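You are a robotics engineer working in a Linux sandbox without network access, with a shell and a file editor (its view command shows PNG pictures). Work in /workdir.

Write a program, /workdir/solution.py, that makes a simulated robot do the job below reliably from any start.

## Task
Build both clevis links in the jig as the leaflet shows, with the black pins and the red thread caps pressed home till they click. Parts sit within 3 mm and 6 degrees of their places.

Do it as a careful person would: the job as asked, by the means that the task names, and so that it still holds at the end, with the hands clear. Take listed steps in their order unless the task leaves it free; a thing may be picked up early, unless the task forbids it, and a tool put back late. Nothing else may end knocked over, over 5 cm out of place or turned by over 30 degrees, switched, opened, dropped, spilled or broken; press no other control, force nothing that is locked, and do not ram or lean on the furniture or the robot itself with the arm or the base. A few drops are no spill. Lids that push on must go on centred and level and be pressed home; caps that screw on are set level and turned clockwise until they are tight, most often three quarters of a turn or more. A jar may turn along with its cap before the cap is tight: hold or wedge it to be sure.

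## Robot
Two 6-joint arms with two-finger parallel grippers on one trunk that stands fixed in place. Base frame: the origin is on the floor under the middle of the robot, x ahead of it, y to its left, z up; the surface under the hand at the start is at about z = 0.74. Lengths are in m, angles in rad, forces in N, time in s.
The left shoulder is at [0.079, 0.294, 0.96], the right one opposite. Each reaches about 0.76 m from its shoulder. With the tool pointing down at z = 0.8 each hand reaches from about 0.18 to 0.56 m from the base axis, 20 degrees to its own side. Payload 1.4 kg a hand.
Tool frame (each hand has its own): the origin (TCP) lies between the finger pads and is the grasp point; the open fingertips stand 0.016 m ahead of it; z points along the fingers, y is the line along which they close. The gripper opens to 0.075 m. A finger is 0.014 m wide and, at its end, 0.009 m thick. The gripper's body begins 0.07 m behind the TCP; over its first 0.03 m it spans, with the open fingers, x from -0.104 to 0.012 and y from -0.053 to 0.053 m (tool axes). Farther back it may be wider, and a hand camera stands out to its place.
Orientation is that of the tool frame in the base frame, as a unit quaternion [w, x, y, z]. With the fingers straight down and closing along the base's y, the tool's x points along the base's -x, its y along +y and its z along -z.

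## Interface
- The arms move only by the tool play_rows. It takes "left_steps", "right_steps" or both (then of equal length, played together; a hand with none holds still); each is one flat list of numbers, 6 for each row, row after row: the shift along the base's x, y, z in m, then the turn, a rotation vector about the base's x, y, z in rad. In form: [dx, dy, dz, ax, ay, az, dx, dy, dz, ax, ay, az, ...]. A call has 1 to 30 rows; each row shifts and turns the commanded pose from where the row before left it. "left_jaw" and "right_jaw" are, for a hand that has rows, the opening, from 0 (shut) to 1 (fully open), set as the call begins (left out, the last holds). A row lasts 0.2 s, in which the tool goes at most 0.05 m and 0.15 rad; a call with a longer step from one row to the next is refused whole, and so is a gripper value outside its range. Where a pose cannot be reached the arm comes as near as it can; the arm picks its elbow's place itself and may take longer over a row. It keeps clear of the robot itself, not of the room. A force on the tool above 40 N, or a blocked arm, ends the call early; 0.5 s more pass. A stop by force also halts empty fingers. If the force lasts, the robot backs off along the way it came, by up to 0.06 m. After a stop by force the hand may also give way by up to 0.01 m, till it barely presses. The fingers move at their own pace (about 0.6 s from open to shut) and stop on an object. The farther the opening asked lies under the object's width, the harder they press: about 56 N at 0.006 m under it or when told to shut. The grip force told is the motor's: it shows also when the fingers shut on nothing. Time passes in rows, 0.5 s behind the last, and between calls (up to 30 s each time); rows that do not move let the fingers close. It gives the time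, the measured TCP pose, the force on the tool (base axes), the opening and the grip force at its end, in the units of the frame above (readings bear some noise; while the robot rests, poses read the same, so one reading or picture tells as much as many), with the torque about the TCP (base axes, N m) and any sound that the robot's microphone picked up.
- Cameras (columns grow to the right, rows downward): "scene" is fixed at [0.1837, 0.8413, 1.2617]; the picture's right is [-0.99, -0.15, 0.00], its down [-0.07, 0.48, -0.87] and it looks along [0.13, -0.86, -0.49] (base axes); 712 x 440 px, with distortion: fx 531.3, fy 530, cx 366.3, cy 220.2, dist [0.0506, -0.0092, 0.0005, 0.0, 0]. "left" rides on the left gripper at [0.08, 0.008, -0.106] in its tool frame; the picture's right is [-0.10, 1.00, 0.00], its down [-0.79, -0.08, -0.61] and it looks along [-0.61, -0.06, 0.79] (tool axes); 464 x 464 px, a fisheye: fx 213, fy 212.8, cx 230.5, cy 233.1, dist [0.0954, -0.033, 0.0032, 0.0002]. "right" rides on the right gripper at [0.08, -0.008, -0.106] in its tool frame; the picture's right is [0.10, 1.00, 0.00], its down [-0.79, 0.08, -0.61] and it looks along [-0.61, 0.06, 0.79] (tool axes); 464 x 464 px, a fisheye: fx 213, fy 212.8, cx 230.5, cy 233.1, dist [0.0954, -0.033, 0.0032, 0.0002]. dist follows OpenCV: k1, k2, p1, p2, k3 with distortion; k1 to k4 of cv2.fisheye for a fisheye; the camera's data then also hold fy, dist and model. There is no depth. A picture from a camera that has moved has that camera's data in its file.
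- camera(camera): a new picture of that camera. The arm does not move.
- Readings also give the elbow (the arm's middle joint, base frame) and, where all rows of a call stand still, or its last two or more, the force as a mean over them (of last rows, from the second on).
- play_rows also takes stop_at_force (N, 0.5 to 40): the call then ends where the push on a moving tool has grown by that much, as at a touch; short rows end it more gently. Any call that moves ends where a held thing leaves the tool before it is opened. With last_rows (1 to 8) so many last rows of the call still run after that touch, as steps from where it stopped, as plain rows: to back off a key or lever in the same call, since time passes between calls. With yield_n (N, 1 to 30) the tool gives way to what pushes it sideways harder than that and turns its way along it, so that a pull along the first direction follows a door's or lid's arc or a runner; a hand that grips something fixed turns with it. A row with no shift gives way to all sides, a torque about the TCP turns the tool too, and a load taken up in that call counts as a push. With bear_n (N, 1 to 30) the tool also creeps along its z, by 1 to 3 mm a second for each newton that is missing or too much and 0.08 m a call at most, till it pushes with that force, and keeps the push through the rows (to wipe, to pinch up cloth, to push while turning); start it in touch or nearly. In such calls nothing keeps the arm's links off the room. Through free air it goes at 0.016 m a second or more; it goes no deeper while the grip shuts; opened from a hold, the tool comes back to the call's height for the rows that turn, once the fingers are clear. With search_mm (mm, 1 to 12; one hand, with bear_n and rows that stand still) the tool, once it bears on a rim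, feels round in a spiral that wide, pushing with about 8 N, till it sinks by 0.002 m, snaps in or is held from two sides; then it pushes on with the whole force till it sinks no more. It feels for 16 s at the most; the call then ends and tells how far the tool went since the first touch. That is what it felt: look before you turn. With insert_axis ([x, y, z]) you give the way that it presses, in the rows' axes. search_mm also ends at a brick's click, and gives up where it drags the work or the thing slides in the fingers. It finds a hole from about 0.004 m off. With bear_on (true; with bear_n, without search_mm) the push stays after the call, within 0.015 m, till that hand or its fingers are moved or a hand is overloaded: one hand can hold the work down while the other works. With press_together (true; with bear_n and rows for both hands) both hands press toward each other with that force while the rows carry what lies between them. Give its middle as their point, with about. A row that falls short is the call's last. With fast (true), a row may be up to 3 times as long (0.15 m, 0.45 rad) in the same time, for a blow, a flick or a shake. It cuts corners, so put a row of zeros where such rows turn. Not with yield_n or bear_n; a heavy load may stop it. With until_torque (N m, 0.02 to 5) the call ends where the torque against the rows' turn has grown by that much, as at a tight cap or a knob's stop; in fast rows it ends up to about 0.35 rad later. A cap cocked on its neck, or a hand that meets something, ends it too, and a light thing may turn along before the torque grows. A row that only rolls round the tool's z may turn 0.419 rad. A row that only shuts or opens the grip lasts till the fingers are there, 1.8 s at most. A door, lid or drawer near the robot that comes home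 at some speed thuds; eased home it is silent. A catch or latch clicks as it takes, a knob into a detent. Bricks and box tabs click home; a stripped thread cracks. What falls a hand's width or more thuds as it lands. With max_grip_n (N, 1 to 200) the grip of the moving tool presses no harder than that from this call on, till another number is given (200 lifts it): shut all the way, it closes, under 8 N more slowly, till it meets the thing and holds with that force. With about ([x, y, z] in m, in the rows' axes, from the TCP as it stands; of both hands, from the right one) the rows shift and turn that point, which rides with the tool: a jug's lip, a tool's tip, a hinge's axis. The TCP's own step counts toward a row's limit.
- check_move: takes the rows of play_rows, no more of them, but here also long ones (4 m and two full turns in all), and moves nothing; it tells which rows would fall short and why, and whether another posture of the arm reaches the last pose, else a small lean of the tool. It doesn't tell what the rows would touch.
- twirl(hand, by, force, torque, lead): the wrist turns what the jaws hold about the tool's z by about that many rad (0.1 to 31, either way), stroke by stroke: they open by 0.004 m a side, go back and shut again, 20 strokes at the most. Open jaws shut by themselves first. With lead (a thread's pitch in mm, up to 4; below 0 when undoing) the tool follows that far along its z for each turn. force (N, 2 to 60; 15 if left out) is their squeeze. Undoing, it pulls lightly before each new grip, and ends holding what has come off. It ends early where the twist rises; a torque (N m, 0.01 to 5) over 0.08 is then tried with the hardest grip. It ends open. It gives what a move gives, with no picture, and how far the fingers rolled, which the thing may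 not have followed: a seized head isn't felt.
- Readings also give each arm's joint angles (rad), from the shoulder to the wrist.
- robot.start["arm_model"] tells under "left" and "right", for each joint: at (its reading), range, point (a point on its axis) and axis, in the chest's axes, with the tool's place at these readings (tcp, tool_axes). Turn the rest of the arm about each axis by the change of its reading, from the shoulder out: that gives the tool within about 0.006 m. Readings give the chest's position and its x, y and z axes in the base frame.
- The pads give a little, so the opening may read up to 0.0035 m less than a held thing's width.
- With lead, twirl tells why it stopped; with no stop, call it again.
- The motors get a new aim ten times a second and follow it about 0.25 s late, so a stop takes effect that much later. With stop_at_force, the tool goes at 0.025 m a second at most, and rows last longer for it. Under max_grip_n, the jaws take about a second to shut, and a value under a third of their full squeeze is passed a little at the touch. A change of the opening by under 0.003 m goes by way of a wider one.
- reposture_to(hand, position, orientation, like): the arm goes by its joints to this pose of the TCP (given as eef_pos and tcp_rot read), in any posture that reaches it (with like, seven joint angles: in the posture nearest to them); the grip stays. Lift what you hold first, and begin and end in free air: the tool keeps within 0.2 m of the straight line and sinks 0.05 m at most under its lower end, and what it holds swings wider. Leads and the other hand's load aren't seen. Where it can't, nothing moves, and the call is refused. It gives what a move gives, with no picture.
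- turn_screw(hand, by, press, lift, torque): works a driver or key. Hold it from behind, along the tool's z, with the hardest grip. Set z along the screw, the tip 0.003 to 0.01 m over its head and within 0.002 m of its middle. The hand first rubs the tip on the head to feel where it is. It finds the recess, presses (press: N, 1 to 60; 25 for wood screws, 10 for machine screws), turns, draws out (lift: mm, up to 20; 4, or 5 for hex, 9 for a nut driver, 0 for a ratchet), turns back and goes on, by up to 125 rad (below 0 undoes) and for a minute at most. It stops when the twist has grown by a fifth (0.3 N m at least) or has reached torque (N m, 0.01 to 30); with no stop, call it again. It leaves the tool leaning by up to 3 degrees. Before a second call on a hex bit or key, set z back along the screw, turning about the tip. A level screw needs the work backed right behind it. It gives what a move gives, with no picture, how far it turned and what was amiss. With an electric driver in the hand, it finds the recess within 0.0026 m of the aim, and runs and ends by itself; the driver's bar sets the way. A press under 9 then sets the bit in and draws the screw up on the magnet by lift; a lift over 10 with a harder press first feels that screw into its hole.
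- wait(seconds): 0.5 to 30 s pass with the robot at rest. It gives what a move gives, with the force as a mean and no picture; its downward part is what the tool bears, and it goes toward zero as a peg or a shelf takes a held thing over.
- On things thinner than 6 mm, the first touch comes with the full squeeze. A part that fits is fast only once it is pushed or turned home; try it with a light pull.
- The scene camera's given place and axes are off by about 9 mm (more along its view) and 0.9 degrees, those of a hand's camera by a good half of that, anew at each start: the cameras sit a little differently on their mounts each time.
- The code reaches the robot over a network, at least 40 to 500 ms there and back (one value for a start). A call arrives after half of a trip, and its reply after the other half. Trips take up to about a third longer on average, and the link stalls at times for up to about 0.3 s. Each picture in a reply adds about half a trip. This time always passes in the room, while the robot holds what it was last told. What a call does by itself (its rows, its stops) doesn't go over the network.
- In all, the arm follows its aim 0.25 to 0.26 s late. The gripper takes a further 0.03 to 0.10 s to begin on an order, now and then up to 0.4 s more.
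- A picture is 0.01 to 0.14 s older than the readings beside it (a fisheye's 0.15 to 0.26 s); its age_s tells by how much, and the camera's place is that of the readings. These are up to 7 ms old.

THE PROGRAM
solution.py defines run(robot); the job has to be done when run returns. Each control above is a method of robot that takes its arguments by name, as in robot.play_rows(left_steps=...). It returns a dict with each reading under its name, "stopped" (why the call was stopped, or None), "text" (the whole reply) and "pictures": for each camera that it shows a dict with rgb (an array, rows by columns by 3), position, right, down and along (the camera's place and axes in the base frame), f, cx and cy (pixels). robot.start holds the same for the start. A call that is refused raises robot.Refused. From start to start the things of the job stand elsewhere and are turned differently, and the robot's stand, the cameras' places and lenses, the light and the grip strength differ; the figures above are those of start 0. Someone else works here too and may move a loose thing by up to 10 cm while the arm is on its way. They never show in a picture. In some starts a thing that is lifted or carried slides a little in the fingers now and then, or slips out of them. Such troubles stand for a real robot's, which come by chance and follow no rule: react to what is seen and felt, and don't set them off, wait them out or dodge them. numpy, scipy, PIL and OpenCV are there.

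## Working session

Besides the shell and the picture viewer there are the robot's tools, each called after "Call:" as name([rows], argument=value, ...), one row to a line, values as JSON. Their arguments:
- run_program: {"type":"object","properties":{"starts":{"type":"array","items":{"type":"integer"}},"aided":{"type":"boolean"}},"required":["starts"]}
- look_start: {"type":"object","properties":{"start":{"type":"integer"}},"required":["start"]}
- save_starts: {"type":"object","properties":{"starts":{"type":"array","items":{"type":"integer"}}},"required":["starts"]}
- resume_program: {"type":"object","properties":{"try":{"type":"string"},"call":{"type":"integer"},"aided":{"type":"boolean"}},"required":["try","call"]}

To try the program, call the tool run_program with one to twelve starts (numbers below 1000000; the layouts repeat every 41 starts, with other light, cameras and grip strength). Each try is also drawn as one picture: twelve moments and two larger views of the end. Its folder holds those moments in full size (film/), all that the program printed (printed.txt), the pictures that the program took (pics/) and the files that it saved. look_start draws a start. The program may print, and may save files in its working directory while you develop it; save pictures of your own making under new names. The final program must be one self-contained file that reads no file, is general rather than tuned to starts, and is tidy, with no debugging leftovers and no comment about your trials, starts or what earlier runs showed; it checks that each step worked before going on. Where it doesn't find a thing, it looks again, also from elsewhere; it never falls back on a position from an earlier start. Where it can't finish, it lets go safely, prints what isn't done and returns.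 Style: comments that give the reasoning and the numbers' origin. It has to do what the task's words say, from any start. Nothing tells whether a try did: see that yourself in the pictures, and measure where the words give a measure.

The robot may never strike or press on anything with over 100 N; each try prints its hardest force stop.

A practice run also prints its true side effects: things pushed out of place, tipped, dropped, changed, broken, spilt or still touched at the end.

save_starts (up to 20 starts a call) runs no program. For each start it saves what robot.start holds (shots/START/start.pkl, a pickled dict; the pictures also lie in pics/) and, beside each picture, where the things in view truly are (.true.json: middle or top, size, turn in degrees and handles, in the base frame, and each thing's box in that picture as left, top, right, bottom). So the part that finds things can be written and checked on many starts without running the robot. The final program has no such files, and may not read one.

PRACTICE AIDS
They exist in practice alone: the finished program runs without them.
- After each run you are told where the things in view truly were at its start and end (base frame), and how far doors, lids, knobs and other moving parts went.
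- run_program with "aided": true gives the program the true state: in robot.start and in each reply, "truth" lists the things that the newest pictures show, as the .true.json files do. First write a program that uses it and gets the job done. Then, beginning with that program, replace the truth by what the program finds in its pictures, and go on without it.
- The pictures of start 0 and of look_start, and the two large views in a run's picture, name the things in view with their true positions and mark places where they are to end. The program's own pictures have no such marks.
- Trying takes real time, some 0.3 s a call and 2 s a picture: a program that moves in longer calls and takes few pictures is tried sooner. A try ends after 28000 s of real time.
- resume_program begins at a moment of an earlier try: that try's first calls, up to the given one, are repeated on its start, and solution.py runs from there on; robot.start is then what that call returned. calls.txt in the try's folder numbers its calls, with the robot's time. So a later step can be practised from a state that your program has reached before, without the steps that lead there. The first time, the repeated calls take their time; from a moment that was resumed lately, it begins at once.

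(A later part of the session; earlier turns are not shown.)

```bash
cd /workdir; grep -A6 "PID" /tmp/top.log | sed -n 15,30p | cut -c1-80; for s in 0 11 14 18 25 27 34 38; do echo "== $s"; W=125 ./lb 20 $s | awk '/MOVE/&&!/NO MOVE/{m=$0;next} {if(m)print m;m="";print}'; done 2>&1
```

```text
    4 root       0 -20       0      0      0 I   0.0   0.0   0:00.00 kworker/R+
--
  PID USER      PR  NI    VIRT    RES    SHR S  %CPU  %MEM     TIME+ COMMAND
 1418 agent     20   0  631232 242696  60636 R 102.4   5.9   1:19.98 python3.13
  960 root      20   0   17624  11980   5544 S   4.9   0.3   0:29.00 python3.13
 1443 agent     20   0    8484   5572   3320 R   4.9   0.1   0:00.01 top
    1 root      10 -10   69752  18828   9040 S   0.0   0.5   0:11.83 process_a+
    2 root      20   0       0      0      0 S   0.0   0.0   0:00.00 kthreadd
    3 root      20   0       0      0      0 S   0.0   0.0   0:00.00 pool_work+
--
  PID USER      PR  NI    VIRT    RES    SHR S  %CPU  %MEM     TIME+ COMMAND
 1370 agent     20   0  656476 268528  60468 R  70.5   6.6   1:23.78 python3.13
 1382 agent     20   0  646712 258364  60616 R  70.5   6.3   1:26.71 python3.13
  405 root      20   0       0      0      0 I   3.7   0.0   0:16.50 kdamond.0
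  960 root      20   0   17624  11980   5544 S   3.7   0.3   0:33.63 python3.13
    1 root      10 -10   70316  19452   9040 S   0.0   0.5   0:13.82 process_a+
== 0
 241 554 MOVE bush green -1 right cost 1.0 w20 [0.51 0.01 0.75] -80/0/-20 direct
 blocked 1 search 12
 256 593 TROUBLE the fingers do not get down to the bush
 261 602 MOVE bush green -1 right cost 1.6 w20 [0.51 0.01 0.75] -70/0/-10 direct
 blocked 0 search 1
 279 644 TROUBLE : stopped in row 20 right hand: the held thing left the tool; the commanded pose is now the measured one
 377 826 MOVE fork green 1 left cost 1.7 w70 [0.24 0.33 0.75] -3/0/-25 direct
 blocked 0 search 1
 415 897 NO MOVE fork [fork green -1] []
 669 1375 MOVE cap blue -1 right cost 2.0 w16 [ 0.43 -0.2 0.76] 4/0/0 direct
 blocked 0 search 2
 703 1435 TROUBLE : stopped in row 6 right hand: the arm was blocked hand on something outside; the commanded pose is now the
 857 1731 MOVE cap blue -1 right cost 4.0 w16 [ 0.44 -0.17 0.76] 2/30/0 direct
 blocked 0 search 6
 871 1763 TROUBLE the fingers do not get down to the cap
== 11
 56 107 MOVE green green 0 left cost 4.9 w25 [0.49 0.1 0.74] 47/-7/38 direct
 69 141 TROUBLE the left arm fell short of a pose
== 14
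 629 1162 MOVE cap blue 1 left cost 2.7 w16 [ 0.39 -0.13 0.76] 1/0/21 direct
 blocked 5 search 4
 675 1242 NO MOVE cap [cap green 1] [array[[-0. -0. -1. 0.39] [ 0. -1. 0. -0.25] [-1. 0. 0. 0.76]]]
 blocked 0 search 1
 678 1276 NO MOVE cap [cap green 1] [array[[-0. 0.01 -1. 0.39] [-0. -1. -0.01 -0.25] [-1. 0. 0. 0.76]]]
 blocked 0 search 1
 680 1307 NO MOVE cap [cap green 1] [array[[-0. 0. -1. 0.39] [-0. -1. -0. -0.25] [-1. 0. 0. 0.76]]]
 blocked 0 search 1
 682 1337 NO MOVE cap [cap green 1] [array[[-0. 0.01 -1. 0.39] [-0. -1. -0.01 -0.25] [-1. 0. 0. 0.76]]]
 blocked 0 search 11
 704 1419 NO MOVE cap [cap green 1] [array[[-0.01 -0. -1. 0.39] [ 0. -1. 0. -0.25] [-1. 0. 0.01 0.76]] array[[ 0. 1. -0.05 0.
 blocked 0 search 2
 708 1430 NO MOVE cap [cap green 1] [array[[-0.01 -0. -1. 0.39] [ 0. -1. 0. -0.25] [-1. 0. 0.01 0.76]] array[[-0. 1. -0.02 0.
 blocked 0 search 1
 710 1436 NO MOVE cap [cap green 1] [array[[-0.01 -0. -1. 0.39] [ 0. -1. 0. -0.25] [-1. 0. 0.01 0.76]] array[[ 0. 1. -0.01 0.
 blocked 0 search 4
 718 1483 NO MOVE cap [cap green 1] [array[[-0.01 -0. -1. 0.39] [ 0. -1. 0. -0.25] [-1. 0. 0.01 0.76]]]
 blocked 0 search 12
 742 1570 NO MOVE cap [cap green 1] [array[[-0.02 -0.01 -1. 0.39] [ 0. -1. 0.01 -0.25] [-1. 0. 0.02 0.76]] array[[ 0. 1. -0.0
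== 18
 78 152 MOVE bush green -1 left cost 0.0 w20 [ 0.34 -0.11 0.75] -160/0/0 direct
 79 157 TROUBLE the left arm fell short of a pose
 443 798 MOVE pin blue 1 right cost 4.1 w17 [ 0.64 -0.15 0.76] 50/0/30 direct
 blocked 0 search 1
 476 856 TROUBLE the right arm fell short of a pose
 486 875 MOVE pin blue 1 right cost 2.4 w17 [ 0.66 -0.2 0.76] -110/0/-45 direct
 blocked 0 search 1
 489 886 TROUBLE the right arm fell short of a pose
 495 898 MOVE pin blue 1 right cost 2.2 w17 [ 0.66 -0.2 0.76] -110/0/-44 direct
 blocked 0 search 1
 555 1014 STUCK pin blue 1 -6.97
 555 1014 NO MOVE pin [pin blue 1] [array[[ 1. 0. -0.01 0.33] [ 0. 1. 0.05 0.16] [ 0.01 -0.05 1. 0.76]]]
 585 1127 MOVE pin blue 1 left cost 2.3 w17 [0.34 0.01 0.77] -110/0/-10 direct
 blocked 0 search 12
 650 1241 STUCK pin blue 1 17.48
 650 1241 NO MOVE pin [pin blue 1] [array[[ 1. 0. -0.01 0.33] [ 0. 1. 0.05 0.16] [ 0.01 -0.05 1. 0.76]] array[[ 1. 0. -0.03 0
 blocked 0 search 24
 700 1426 NO MOVE pin [pin blue 1] [array[[ 1. 0. -0.01 0.33] [ 0. 1. 0.05 0.16] [ 0.01 -0.05 1. 0.76]] array[[ 1. 0. -0.02 0
 blocked 0 search 24
 750 1648 NO MOVE pin [pin blue 1] [array[[ 1. 0. -0.01 0.33] [ 0. 1. 0.05 0.16] [ 0.01 -0.05 1. 0.76]] array[[ 1. 0. -0.02 0
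== 25
 340 568 MOVE fork green 1 left cost 1.7 w70 [0.28 0.27 0.75] 29/0/-25 direct
 blocked 3 search 
 390 656 STUCK fork green 1 7.56
 457 795 MOVE fork green 1 left cost 3.8 w12 [0.22 0.11 0.76] -62/24/-21 direct
 blocked 0 search 2
 468 816 TROUBLE the fingers did not get the fork
 479 849 MOVE fork green 1 left cost 3.8 w12 [0.23 0.09 0.77] -64/-40/8 direct
 blocked 0 search 4
 520 923 NO MOVE fork [fork green -1] []
 blocked 0 search 28
 579 1115 NO MOVE fork [fork green -1] []
 blocked 0 search 24
 628 1260 NO MOVE fork [fork green -1] []
 855 1710 MOVE cap green 1 left cost 2.1 w16 [ 0.38 -0.13 0.76] -9/0/11 direct
 blocked 0 search 24
 891 1767 NO MOVE fork [fork green -1] []
 blocked 0 search 24
 941 1927 NO MOVE fork [fork green -1] []
 blocked 0 search 24
 991 2086 NO MOVE fork [fork green -1] []
== 27
== 34
== 38
 287 527 MOVE fork green 1 left cost 1.7 w70 [0.26 0.24 0.75] 0/0/-25 direct
 327 598 NO MOVE fork [fork green -1] [array[[-0.2 -0.98 -0.02 0.18] [ 0.98 -0.2 -0. 0.27] [-0. -0.02 1. 0.75]]]
 blocked 0 search 1
 329 602 NO MOVE fork [fork green -1] [array[[-0.2 -0.98 -0. 0.18] [ 0.98 -0.2 0. 0.27] [-0. -0. 1. 0.75]]]
 blocked 0 search 1
 331 606 NO MOVE fork [fork green -1] [array[[-0.2 -0.98 0. 0.18] [ 0.98 -0.2 0. 0.27] [-0. 0. 1. 0.75]]]
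 blocked 0 search 1
 333 611 NO MOVE fork [fork green -1] [array[[-0.2 -0.98 0. 0.18] [ 0.98 -0.2 0.01 0.27] [-0.01 0. 1. 0.75]]]
 blocked 0 search 27
 391 818 NO MOVE fork [fork green -1] [array[[-0.2 -0.98 -0. 0.18] [ 0.98 -0.2 0.02 0.27] [-0.02 0. 1. 0.75]]]
 blocked 0 search 16
 425 936 TROUBLE again the right arm fell short of a pose
 blocked 0 search 10
 446 1002 NO MOVE fork [fork green -1] [array[[-0.2 -0.98 -0. 0.18] [ 0.98 -0.2 0.02 0.27] [-0.02 0. 1. 0.75]] array[[-0. 0.0
 blocked 0 search 4
 454 1035 NO MOVE fork [fork green -1] [array[[-0.2 -0.98 -0. 0.18] [ 0.98 -0.2 0.02 0.27] [-0.02 0. 1. 0.75]]]
 blocked 0 search 16
 488 1133 NO MOVE fork [fork green -1] [array[[-0.19 -0.98 0. 0.18] [ 0.98 -0.19 0. 0.27] [-0. 0. 1. 0.75]] array[[-0.01 0.02
```

```bash
cd /workdir; ls; wc -l src/*.py
```

```text
__pycache__
build.sh
dev.py
exp
lb
lg
pics
plot.py
runs
shots
solution.py
src
src_014
src_017
src_018
src_019
src_020
start0
tl.py
v
   154 src/10_geometry.py
   278 src/20_vision.py
   116 src/30_models.py
   110 src/35_calibration.py
    69 src/40_room.py
   186 src/45_arm.py
   136 src/50_scene.py
   331 src/55_find.py
   273 src/60_plan.py
   136 src/65_look.py
   176 src/70_skills.py
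   302 src/75_fit.py
   129 src/80_job.py
  2396 total
```

```bash
cd /workdir; cat src/80_job.py; cat exp/e13.py; cat lg lb
```

```text
# ---------------------------------------------------------------- the whole job

ORDER = ("blue", "green", "bush", "fork", "pin", "cap")         # the leaflet's steps
NAMES = {"blue": "bar", "green": "bar", "bush": "bush", "fork": "fork", "pin": "lock pin", "cap": "thread cap"}


def seats_of(kind):
    return [(kind, kind, 0)] if kind in NESTS else [(kind, nest, end) for nest in NESTS for end in (1, -1)]


def step_before(seat):
    kind, nest, end = seat
    return None if kind in NESTS else (nest, nest, 0) if kind == "bush" else (ORDER[ORDER.index(kind) - 1], nest, end)


def persist(action, *arguments):
    """An arm that was stopped has backed off by itself, so what it was doing is worth trying again."""
    for last in (False, False, True):
        try:
            return action(*arguments)
        except Trouble as trouble:
            say("TROUBLE again", trouble)  #dbg
            if last:
                raise


class Job:
    def __init__(self, robot):
        self.station, self.fitter = Station(robot), None

    def clear_hand(self):
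        """Leave the fingers empty and clear; tells whether they still had the part, which is then laid down."""
        fitter = self.fitter
        fitter.arm.relax()
        if not fitter.holding():
            fitter.withdraw()
            return False
        if fitter.target is not None:
            fitter.back_out()
            fitter.target = None
        fitter.put_back()
        return True

    def make(self, move):
        """Make one move of one part, and tidy up if it goes wrong."""
        station, part = self.station, move.part
        self.fitter = fitter = persist(Fitter, station, move)
        try:
            seen = fitter.approach()
            if seen is None:
                say("REPLAN")  #dbg
                part.failures += 0.5
                if part.seen_in is not fitter.arm.seen:
                    station.find_again(part, part.middle())
                return
            fitter.pick(seen)
            if not move.place.seat:
                fitter.put_down(move.place)
                return
            fitter.fit_in()
        except Trouble as trouble:
            say("TROUBLE", trouble)  #dbg
            where, carried = fitter.arm.pose()[:3, 3], part not in station.world.loose
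            laid_down = persist(self.clear_hand)
            if laid_down and isinstance(trouble, Blocked) and part.kind == "cap" and not station.world.in_cradle(part):
                # Perhaps it met the stud with its closed end.
                part.failures, part.sure = part.failures + 1, 9
                part.turn_round()
                return
            if laid_down or fitter.target is None:
                persist(station.find_again, part, part.middle() if part in station.world.loose or not carried else where)
                return
        persist(fitter.finish)

    def plan(self, kind, seats):
        """The next move for these seats. A pin that has fallen onto one of the parts is taken away first,
        and so is any neighbour that leaves the fingers no room."""
        world, active = self.station.world, self.station.active
        parts = world.parts(kind)

        def aside(others):
            moves = (Planner(world, other.kind).choose([other], seats_of(other.kind)[:1], active, aside=True)
                     for other in others if other.failures < 4)
            return next(filter(None, moves), None)

        fallen = [pin for pin in world.beside(parts, 0.014) if pin.kind == "pin" and not is_upright("pin", pin.T)]
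        return aside(fallen) or Planner(world, kind).choose(parts, seats, active) or aside(world.beside(parts, 0.05))

    def fill(self, kind):
        """Seat all parts of one kind."""
        station, world, yaws = self.station, self.station.world, [-0.3, 0.9, -1.1]
        for _ in range(5 * len(seats_of(kind)) + 8):
            seats = [seat for seat in seats_of(kind)
                     if seat not in world.seated and step_before(seat) in (None, *world.seated)]
            if not seats or not yaws:
                return
            move = self.plan(kind, seats)
            if move:
                say("MOVE", move.goal.seat, move.hand, "cost %.1f w%.0f" % (move.cost, move.width / MM), move.part.T[:3, 3], ypr(move.part.T @ move.G), "direct" if move.place.seat else "via %s" % move.place.way[-1][:3, 3])  #dbg
                self.make(move)
                continue
            say("NO MOVE", kind, seats, [part.T[:3] for part in world.parts(kind)])  #dbg
            # Parts for which there is no move may have been seen wrongly.
            doubtful = [part for part in world.parts(kind) if part.failures < 3]
            for part in doubtful:
                persist(station.find_again, part, part.middle())
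            if not doubtful and not persist(station.search_table, kind, yaws[0]):
                yaws.pop(0)

    def build(self):
        persist(self.station.look_round)
        # What could not be found or reached at first may be had once the table is emptier.
        for kind in ORDER * 2:
            try:
                self.fill(kind)
            except Trouble as trouble:
                print(f"Trouble with a {NAMES[kind]}: {trouble}")

    def leave(self):
        """Let go of whatever is still held, and take the working hand out of the way."""
        if self.fitter and self.fitter.load:
            persist(self.clear_hand)
        persist(self.station.park)

    def undone(self):
        seated = self.station.world.seated if self.station.world else {}
        return [seat for kind in ORDER for seat in seats_of(kind) if seat not in seated]
def run(robot):
    robot=Rec(robot);job=Job(robot);t0=time.time();JOB.append(job);LIMIT[:]=8,2200
    try: job.build()
    except Abort: print('ABORT')
    except Exception as e: say(traceback.format_exc()[-1200:]);print(repr(e)[:200])
    try: job.leave();job.station.view_of(job.station.calibration.jig()[:3,3],0);job.station.park()
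    except Exception as e: print(repr(e)[:100])
    say('UNDONE',job.undone())
    dump(job);print('undone',len(job.undone()),'bad',len(BAD),'wall %.0f'%(time.time()-t0))
#!/bin/bash
# lg run start [from to] [pattern to drop]
awk -v a=${3:-0} -v b=${4:-99999} '$1>=a && $1<=b' /workdir/runs/$(printf %03d $1)_start$2/log.txt | grep -v -E "TEXT \['stops so far: [^']*'\]" | grep -v -E "${5:- (held|jig|base|settle|carry|hover|width) }" | cut -c1-${W:-150}
#!/bin/bash
# lb run start : only what went badly, with the move it belongs to
grep -E " (MOVE|TROUBLE|STUCK|BLOCKED|REPLAN|NO MOVE|Traceback|search) " /workdir/runs/$(printf %03d $1)_start$2/log.txt | awk '$3=="MOVE"{m=$0;next} $3=="BLOCKED"{if(m){print m;m=""};b++;next} $3=="search"{if(m){print m;m=""};s++;next} {if(m){print m;m=""}; if(b||s)print "        blocked "b" search "s;b=0;s=0; print}' | sed "s/[(),']//g; s/  */ /g; s/the right arm was stopped//; s/the left arm was stopped//" | cut -c1-${W:-140}
```

```bash
cd /workdir; cat src/40_room.py src/45_arm.py src/50_scene.py
```

```text
# ---------------------------------------------------------------- room for the hand

def finger_points():
    """Points on one finger, from its pad (y = 0) outward; rows: z, back edge, thickness."""
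    cuts = [(16, -5, 4), (13, -8, 9), (10, -11.5, 9), (6, -15.5, 9), (1, -20, 9), (-5, -25, 9), (-12, -31, 9),
            (-20, -38, 11), (-30, -47, 16), (-42, -58, 21)]
    return np.array([(x, y, z) for z, back, thick in cuts for y in (0, thick)
                     for x in ((6, 2, -1.5, back) if z > 14 else (6, back))]) * MM


FINGER = finger_points()
# The body as the robot's data bound it, the wrist behind it, and the camera on its bracket.
BODY = np.vstack([box(np.linspace(-104, 12, 7), np.linspace(-53, 53, 7), (-68,)),
                  box((-104, -46, 12), (-53, 0, 53), (-100,)), lathe([(48, -150), (48, -220)], at=(-44, 0, 0), n=10),
                  box((30, 50), (-10, 10), (-112,)), box((74, 102), (-22, 0, 22), (-102, -130))]) * MM
# The corners that the robot's own check for meeting itself goes by.
CORNERS = np.vstack([box((-20, -68), (-52, 52), (-68,)), box((-104, 12), (-25, 25), (-70,)),
                     box((-104,), (-48, 48), (-100,)), box((-94,), (-16, 16), (-150,)),
                     box((74, 88, 102), (-18, 18), (-116,)), box((88,), (-18, 18), (-102, -130))]) * MM
EYE, PAD = np.array([0.08, 0, -0.106]), np.array([0, 0, 0.011])      # the camera, and where the pads hold
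SLAB_EDGE = np.array([0.165, 0.868])        # its front and its top, as that check has them
MAP_CORNER, MAP_SIZE = np.array([0.1, -0.64]), (760, 1280)      # the map of heights has cells of 1 mm


def fingers(T, opening):
    own = FINGER + np.multiply.outer(np.asarray(opening) / 2, (0, 1, 0))[..., None, :]
    own = np.concatenate([own, own * (1, -1, 1)], -2)
    return own @ np.swapaxes(T[..., :3, :3], -1, -2) + T[..., None, :3, 3]


def gap_to_robot(hand, T, q, opening):
    """The least distance of the hand from the slab and from its own arm's foot: both where it truly
    is (T), and where the robot's own check takes it to be by the joint readings q."""
    P = np.concatenate([points for at in (T, forward(hand, q))
                        for points in (act(at, CORNERS), fingers(at, opening)[..., 7::6, :])], -2)
    foot = np.maximum(np.linalg.norm(P[..., :2] - shoulder(hand)[:2], axis=-1) - 0.06, P[..., 2] - 1.03)
    return np.minimum((P[..., ::2] - SLAB_EDGE).max(-1), foot).min(-1)


def cells(P):
    return np.clip(np.rint((P[..., :2] - MAP_CORNER) / MM).astype(np.int32), 0, np.subtract(MAP_SIZE, 1))


class Room:
    """How high things stand over each spot of the table, with 1, 4 and 10 mm to spare round them."""

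    def __init__(self, things, walls):
        top = np.full(MAP_SIZE, TABLE, np.float32)
        pieces = [act(T, corners) for shape, T in things for corners in shape.corners]
        for P in sorted(pieces, key=lambda P: P[:, 2].max()):
            cv2.fillConvexPoly(top, cv2.convexHull(cells(P)[:, ::-1].copy()), float(P[:, 2].max()))
        self.tight, self.near, self.wide = (cv2.dilate(top, np.ones((n, n), np.uint8)) for n in (3, 9, 21))
        # A pin that stands on its tip falls at the least touch, so it is given a wide berth if that can be had.
        self.walls, self.by_pins = walls, np.zeros_like(top)
        for shape, T in things:
            if shape is PIN and T[2, 2] > 0.9 and T[2, 3] < TABLE + 24 * MM:
                cv2.circle(self.by_pins, cells(T[:3, 3])[::-1].tolist(), 26, TABLE + 50 * MM, -1)

    @staticmethod
    def gap(heights, P):
        return (P[..., 2] - heights[tuple(np.moveaxis(cells(P), -1, 0))]).min(-1)

    def travel_gap(self, hand, T, q, opening, load):
        P = np.concatenate([act(T, np.vstack([BODY, load])), fingers(T, opening)], -2)
        # A standing pin, the tallest part, may have been put anywhere meanwhile.
        return np.min([self.gap(self.wide, P), self.gap(self.walls, P), P[..., 2].min(-1) - TABLE - 40 * MM,
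                       gap_to_robot(hand, T, q, opening)], 0)


# ---------------------------------------------------------------- moving an arm

FULL_OPENING = 0.075
# A joint only moves once its command leads it by about so much (rad): friction over stiffness.
DEAD_BAND = np.array([4, 7, 8, 8, 5, 4]) * 1e-3
STIFFNESS = np.array([80, 80, 80, 10, 10, 10.0])        # N m per rad, from the forces read under a known lead
# Shaking the joints, ever less, leaves them in the middle of that band and halves the miss to 0.6 mm.
# The wrist is shaken against the shoulder and the elbow, so that the fingertips hardly move.
SHAKE = np.outer(np.r_[np.linspace(2.2, 0.7, 8) * np.tile((1, -1), 4), 0], DEAD_BAND * (1, 1, 1, -1, 1, 1))
NO_LOAD = np.zeros((0, 3))


class Trouble(Exception):
    """A step did not go as it should."""


class Arm:
    """One arm. Poses given to it and told by it are true ones, as far as the calibration knows."""

    def __init__(self, robot, hand, calibration, sounds):
        self.robot, self.hand, self.calibration, self.sounds = robot, hand, calibration, sounds
        self.note(robot.start)
        self.aim = self.read                # the commanded pose, kept in step with the robot's
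        self.droop = np.zeros(6)            # how far the joints come to rest from their command
        self.table_colour = self.seen = None

    def note(self, reply):
        w, x, y, z = reply[self.hand + "_tcp_rot"]
        self.read = pose(reply[self.hand + "_eef_pos"], Rotation.from_quat([x, y, z, w]).as_matrix())
        self.q = inverse(self.hand, self.read)[0]
        self.width = reply[self.hand + "_gripper_width"]

    def listen(self, reply):
        self.sounds += re.findall("snap|click|pop", str(reply.get("heard", "")))

    def pose(self):
        return self.calibration.tool(self.hand, self.q)

    def joints(self, T):
        return self.calibration.joints(self.hand, T)[0]

    def reaches(self, T):
        return self.calibration.joints(self.hand, T)[1] > 0.02

    def play(self, commands, jaw=None):
        """Send one row for each commanded pose, or more where a step is too long for one."""
        rows, aim, how = [], self.aim, {}
        for T in commands:
            step = step_between(aim, T)
            count = int(max(np.linalg.norm(step[:3]) / 0.049, np.linalg.norm(step[3:]) / 0.148)) + 1
            for left in range(count, 0, -1):
                # The robot keeps four decimals of a row, so the aim is tracked with just those.
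                rows.append((step_between(aim, T) / left).round(4))
                aim = stepped(aim, rows[-1])
        if jaw is not None:
            how[self.hand + "_jaw"] = float(np.clip(jaw / FULL_OPENING, 0, 1))
        for i in range(0, len(rows), 30):
            try:
                reply = self.robot.play_rows(**{self.hand + "_steps": np.ravel(rows[i:i + 30]).tolist()}, **how)
            except self.robot.Refused as refusal:
                raise Trouble(f"a move was refused: {refusal}") from refusal
            self.note(reply)
            self.listen(reply)
            if reply["stopped"]:
                self.aim = self.read
                raise Trouble(f"the {self.hand} arm was stopped: {reply['stopped']}")
            if "out of reach" in reply["text"]:
                # The robot went on from as near as it got. A few millimetres are made up by the moves that follow.
                self.aim = self.command(self.q)
                if i + 30 < len(rows) or np.linalg.norm(self.aim[:3, 3] - aim[:3, 3]) > 0.015:
                    raise Trouble(f"the {self.hand} arm fell short of a pose")
                return
        self.aim = aim

    def command(self, q):
        return forward(self.hand, np.clip(q + self.droop, JOINT_LOW + 0.005, JOINT_HIGH - 0.005))

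    def follow(self, path, jaw=None, learn=0.25, shake=False):
        """Go through these joint readings, leading each joint by its friction. The share `learn` of what
        is missed at the end counts as droop from then on; it has to be 0 if something is touched."""
        path = np.vstack([self.q, path])
        lead, commands = np.zeros(6), []
        for a, b in zip(path, path[1:]):
            lead = np.clip(0.6 * DEAD_BAND * (b - a) / 0.003 + lead, -0.6 * DEAD_BAND, 0.6 * DEAD_BAND)
            commands.append(self.command(b + lead))
        commands += [self.command(path[-1] + by) for by in SHAKE if shake]
        # A picture is a quarter of a second old; the still row lets the arm come to rest before one.
        self.play(commands + commands[-1:], jaw)
        self.droop += learn * np.clip(path[-1] - self.q, -0.02, 0.02)

    def straight(self, A, B, step):
        """Joint readings along the straight line from pose A to pose B."""
        move = step_between(A, B)
        count = int(max(np.linalg.norm(move[:3]) / step, np.linalg.norm(move[3:]) / 0.14)) + 1
        return list(self.joints(np.array([stepped(A, move * (i + 1) / count) for i in range(count)])))

    def line(self, *poses, step=0.03, **how):
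        poses = (self.pose(),) + poses
        self.follow([q for A, B in zip(poses, poses[1:]) for q in self.straight(A, B, step)], **how)

    def settle(self, T, tolerance, clearance=0.005):
        """Come to rest at T within these tolerances (mm); tells whether that worked. With little clearance under
        the fingertips the joints are shaken higher up, and the table may be met up to 3 mm sooner than reckoned."""
        for slack in (1, 1.4, 2, 3):
            if clearance > 0.012:
                self.line(T, step=0.006, learn=0.5, shake=True)
            else:
                self.line(raised(T, 5 * MM), step=0.008, learn=0.5 * (slack == 1), shake=True)
                self.line(T, step=0.0025, learn=0.5)
            miss = step_between(self.pose(), T)[:3] / MM
            say("settle", miss, clearance / MM)  #dbg
            miss[2] += np.clip(-miss[2], 0, np.clip(3 - clearance / MM, 0, 2))
            if np.linalg.norm(miss / tolerance) < slack:
                return True
        return False

    def lead(self, q, force, point):
        """How far the commands have to lead the joints for a point on the tool to push with this force."""
        at = act(forward(self.hand, q + 1e-4 * np.eye(7, 6, -1)), [point])[:, 0]
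        return (at[1:] - at[0]) @ force * 1e4 / STIFFNESS

    def press(self, T, force, point, rows=4):
        """Head for T and build up a push there. Leading each joint by its own share keeps the soft wrist
        from bending aside, as it would if the tool were only told to go deeper."""
        start, q = self.q, self.joints(T)
        self.follow(np.linspace(start, q + self.lead(q, force, point), rows + 1)[1:], learn=0)

    def relax(self):
        self.play([self.command(self.q)] * 2)

    def grip(self, opening):
        self.play([self.aim] * 2, opening)

    def aloft(self, T, height):
        """T raised to a height, and drawn toward the shoulder where it would be out of reach."""
        inward = unit((shoulder(self.hand) - T[:3, 3]) * (1, 1, 0))
        options = pose(np.outer(np.arange(12) * 0.01, inward)) @ raised(T, max(0, height - T[2, 3]))
        return options[np.argmax(self.reaches(options))]

    def swing(self, A, B, pull):
        """Poses from A to B by way of the joints, so that the wrist never winds up. The tool stays
        as high as on the straight line, and is drawn toward the shoulder by pull halfway."""
        t = np.linspace(0, 1, 61)[:, None]
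        poses = self.calibration.tool(self.hand, self.joints(A) * (1 - t) + self.joints(B) * t)
        poses[:, 2, 3] = np.maximum(poses[:, 2, 3], np.linspace(A[2, 3], B[2, 3], len(t)))
        poses[:, :2, 3] += pull * np.sin(np.pi * t) * unit(shoulder(self.hand)[:2] - poses[:, :2, 3])
        return poses

    def travel(self, T, room, jaw=None, load=NO_LOAD):
        """Go to T over everything on the table, as low as 12 mm to spare allow: a load that slips falls less far."""
        here, opening, best = self.pose(), max(self.width, jaw or 0), (-np.inf, None)
        for height in (0.80, 0.82, 0.84, 0.87, 0.90, 0.94, 0.98):
            for pull in (0, 0.05, -0.04, 0.1):
                poses = self.swing(self.aloft(here, height), self.aloft(T, height), pull)
                q, slack = self.calibration.joints(self.hand, poses)
                gap = min(room.travel_gap(self.hand, poses, q, opening, load).min(), 12 * MM)
                if gap > best[0] + MM and (slack[1:] > -0.1).all():
                    best = gap, poses
            if best[0] > 11 * MM:
                break
        poses = best[1]
        if poses is None:
            raise Trouble(f"the {self.hand} arm finds no way")
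        steps = np.array([step_between(P, Q) for P, Q in zip(poses, poses[1:])])
        rows = np.r_[0, np.maximum(np.linalg.norm(steps[:, :3], axis=1) / 0.043,
                                   np.linalg.norm(steps[:, 3:], axis=1) / 0.132).cumsum()]
        marks = np.linspace(0, rows[-1], int(rows[-1]) + 2)[1:]
        path = list(np.array([np.interp(marks, rows, joint) for joint in self.joints(poses).T]).T)
        # The arm cuts corners, so it is given a row to catch up at each.
        if poses[0, 2, 3] > here[2, 3] + MM:
            path = self.straight(here, poses[0], 0.03) + [self.joints(poses[0])] + path
        if poses[-1, 2, 3] > T[2, 3] + MM:
            path += path[-1:] + self.straight(poses[-1], T, 0.025)
        self.follow(path, jaw)

    def look(self):
        reply = self.robot.camera(camera=self.hand)
        self.listen(reply)
        self.seen = view = View(reply["pictures"][self.hand])
        view.hand, view.q, view.width = self.hand, self.q, self.width
        if self.table_colour is not None:
            view.balance(self.table_colour)
        place_view(self.calibration, view)
        return view


# ---------------------------------------------------------------- the first look round

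# Tool poses for the left hand (x, y, z, yaw, tilt) and its opening; the right hand mirrors them.
# Together they show the whole table within reach, and the jig with the wrist in many postures.
SURVEY = [(0.29, 0.32, 0.92, 0, -15, 0.02), (0.46, 0.31, 0.92, 0, 15, 0.075), (0.36, 0.24, 0.90, -85, 0, 0.075),
          (0.36, 0.10, 0.87, -100, 0, 0.02), (0.46, 0.12, 0.92, -20, 20, 0.075), (0.34, 0.04, 0.87, 30, -5, 0.02),
          (0.31, 0.14, 0.90, -10, -15, 0.02)]
PARKING = (0.29, 0.33, 1.08, 5, 25)


def own_side(hand, x, y, z, yaw, tilt):
    side = -MIRROR[hand]
    return pose((x, side * y, z), tool_axes(side * yaw * DEG, tilt * DEG))


def find_seat(hand, views):
    """The camera's true place on the hand, from the fingers' outlines at several openings."""
    mount = camera_mount(hand)
    # The given place is off by some 5 mm, more along the view, and by half a degree.
    T, cov = inv(mount), spread((5, 5, 9), 0.6, mount[:3, :3], mount[:3, 3])
    for view in views:
        view.T, view.screens = np.eye(4), []
        found = fit(view, finger_outlines(view.width), T, cov, trials=3000)
        if found.match > 0.7:
            T, cov = found.T, found.cov + spread(0.1, 0.05)
    return inv(T), spread(0.3, 0.6, about=T[:3, 3])


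def plain_sight(view, things=()):
    """A mask of the pixels that show neither the robot nor one of these things, given as (shape, pose)."""
    hidden = silhouette(view, gripper(view.width), view.tool)
    hidden[np.flatnonzero(hidden[:, 231])[0] + 10:] = 1
    coarse = np.dstack(np.indices(hidden.shape)[::-1])[2::4, 2::4]
    behind = SLAB.hides(view.T[:3, 3], view.T[:3, 3] + view.ray(coarse.reshape(-1, 2)), 3 * MM)
    hidden |= cv2.resize(np.uint8(behind).reshape(coarse.shape[:2]), hidden.shape[::-1])
    hidden = cv2.dilate(hidden, np.ones((5, 5), np.uint8))
    for shape, T in things:
        hidden |= silhouette(view, shape, T)
    frame = view.inside(np.dstack(np.indices(hidden.shape)[::-1]), 10)
    return np.uint8(frame & (cv2.dilate(hidden, np.ones((5, 5), np.uint8)) == 0))


def top_view(views, images, masks, points):
    """The mean of the images at these points of the room, near cameras counting most; 0 where none sees."""
    total, weights = 0, 1e-3
    for view, image, mask in zip(views, images, masks):
        uv, ray = view.project(points), points - view.T[:3, 3]
        weight = sample(mask, uv, cv2.INTER_NEAREST) * (0.1 / (ray * ray).sum(-1)) ** 4
        total, weights = total + weight * sample(image, uv), weights + weight
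    return (total / weights).astype(np.float32)


def rough_jig(views):
    """The jig's pose but for a half turn: where a dark oblong of its size lies on the bright table."""
    cell = 0.004
    xs, ys = np.arange(0.14, 0.70, cell), np.arange(-0.42, 0.46, cell)
    points = grid(xs, ys, TABLE + PLATE[2] * MM)
    dark = top_view(views, [np.clip(4 - view.rgb.mean(-1) / 30, -1, 1) for view in views],
                    [plain_sight(view) for view in views], points)
    best = (-1, None)
    local = grid(np.arange(-42, 43) * cell, np.arange(-42, 43) * cell, 0)
    for yaw in np.arange(-90, 90, 3) * DEG:
        beyond = (np.abs(local @ rot(2, yaw))[..., :2] - PLATE[:2] * MM).max(-1)
        inner, outer = (-0.02 < beyond) & (beyond < 0), (0 < beyond) & (beyond < 0.016)
        score = cv2.filter2D(dark, -1, inner / inner.sum() - outer / outer.sum(), borderType=cv2.BORDER_CONSTANT)
        i = np.unravel_index(score.argmax(), score.shape)
        best = max(best, (score[i], pose(points[i], rot(2, yaw))), key=lambda entry: entry[0])
    return best[1]


def table_colour(views):
    """The colour of the bare table, which fills most of these pictures' upper halves."""
    pixels = np.vstack([view.rgb[40:200:4, 110:350:4].reshape(-1, 3) for view in views])
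    grey = pixels.mean(1)
    return np.median(pixels[(grey > np.percentile(grey, 60)) & (grey <= np.percentile(grey, 90))], axis=0)


def place_view(calibration, view):
    view.T = calibration.camera(view.hand, view.q)
    view.tool, view.jig = calibration.tool(view.hand, view.q), None
    view.screens = [(gripper(view.width + 2 * MM), view.tool, MM), (SLAB, np.eye(4), 3 * MM)]


def sight_jig(calibration, view, screens=(), learn=True):
    """Fit the jig in a picture; if it shows well, the calibration may learn from it.
    view.jig is then the jig's pose as this picture has it, else None."""
    T, J, scatter = calibration.expect(view.hand, view.q)
    place_view(calibration, view)
    cov = J @ calibration.cov @ J.T + 3 * scatter
    found = fit(view, JIG, calibration.jig(), cov, screens,
                trials=4000 if np.trace(cov[:3, :3]) > 1e-4 else 500)
    if found.match > 0.65 and found.length > (350 if np.trace(cov[:3, :3]) > 1e-4 else 150):
        seen = inv(view.T) @ found.T
        if learn:
            calibration.update(view.hand, view.q, seen, found.cov)
            place_view(calibration, view)
        view.jig = view.T @ seen
    return found


def sight_slab(calibration, views):
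    """The jig alone leaves it open by a centimetre where it stands from the robot; the slab's edge settles that."""
    sightings = []
    for view in views:
        place_view(calibration, view)
        view.screens = view.screens[:1]
        found = fit(view, SLAB_RIM, np.eye(4), spread((8, 0, 0.5), (0, 0, 0.8), about=view.T[:3, 3]))
        if found.match > 0.7 and found.length > 100:
            points = act(inv(view.T) @ found.T, Outline(view, SLAB_RIM, found.T).P)
            sightings += [(found.match, view, points[i * len(points) // 5]) for i in (1, 4)]
    for _, view, ray in sorted(sightings, key=lambda entry: -entry[0]):
        calibration.graze(view.hand, view.q, ray)


def calibrate(calibration, views):
    for hand in HANDS:
        calibration.set_seat(hand, *find_seat(hand, [view for view in views if view.hand == hand]))
    for view in views:
        place_view(calibration, view)
    T = rough_jig(views)
    # The nearest pictures tell which way round the jig lies: its two nests differ in length.
    views = sorted(views, key=lambda view: np.linalg.norm(view.T[:3, 3] - T[:3, 3]))
    turns = [T, T @ pose(R=rot(2, np.pi))]
    votes = [sum(fit(view, JIG, turn, spread(8, 2), trials=4000).match for view in views[:3]) for turn in turns]
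    T = turns[np.argmax(votes)]
    calibration.set_jig(T)
    sightings = {hand: 0 for hand in HANDS}
    for view in views:
        sight_jig(calibration, view)
        sightings[view.hand] += view.jig is not None
    sight_slab(calibration, views)
    for view in views:
        place_view(calibration, view)
    return min(sightings.values()) >= 3
```

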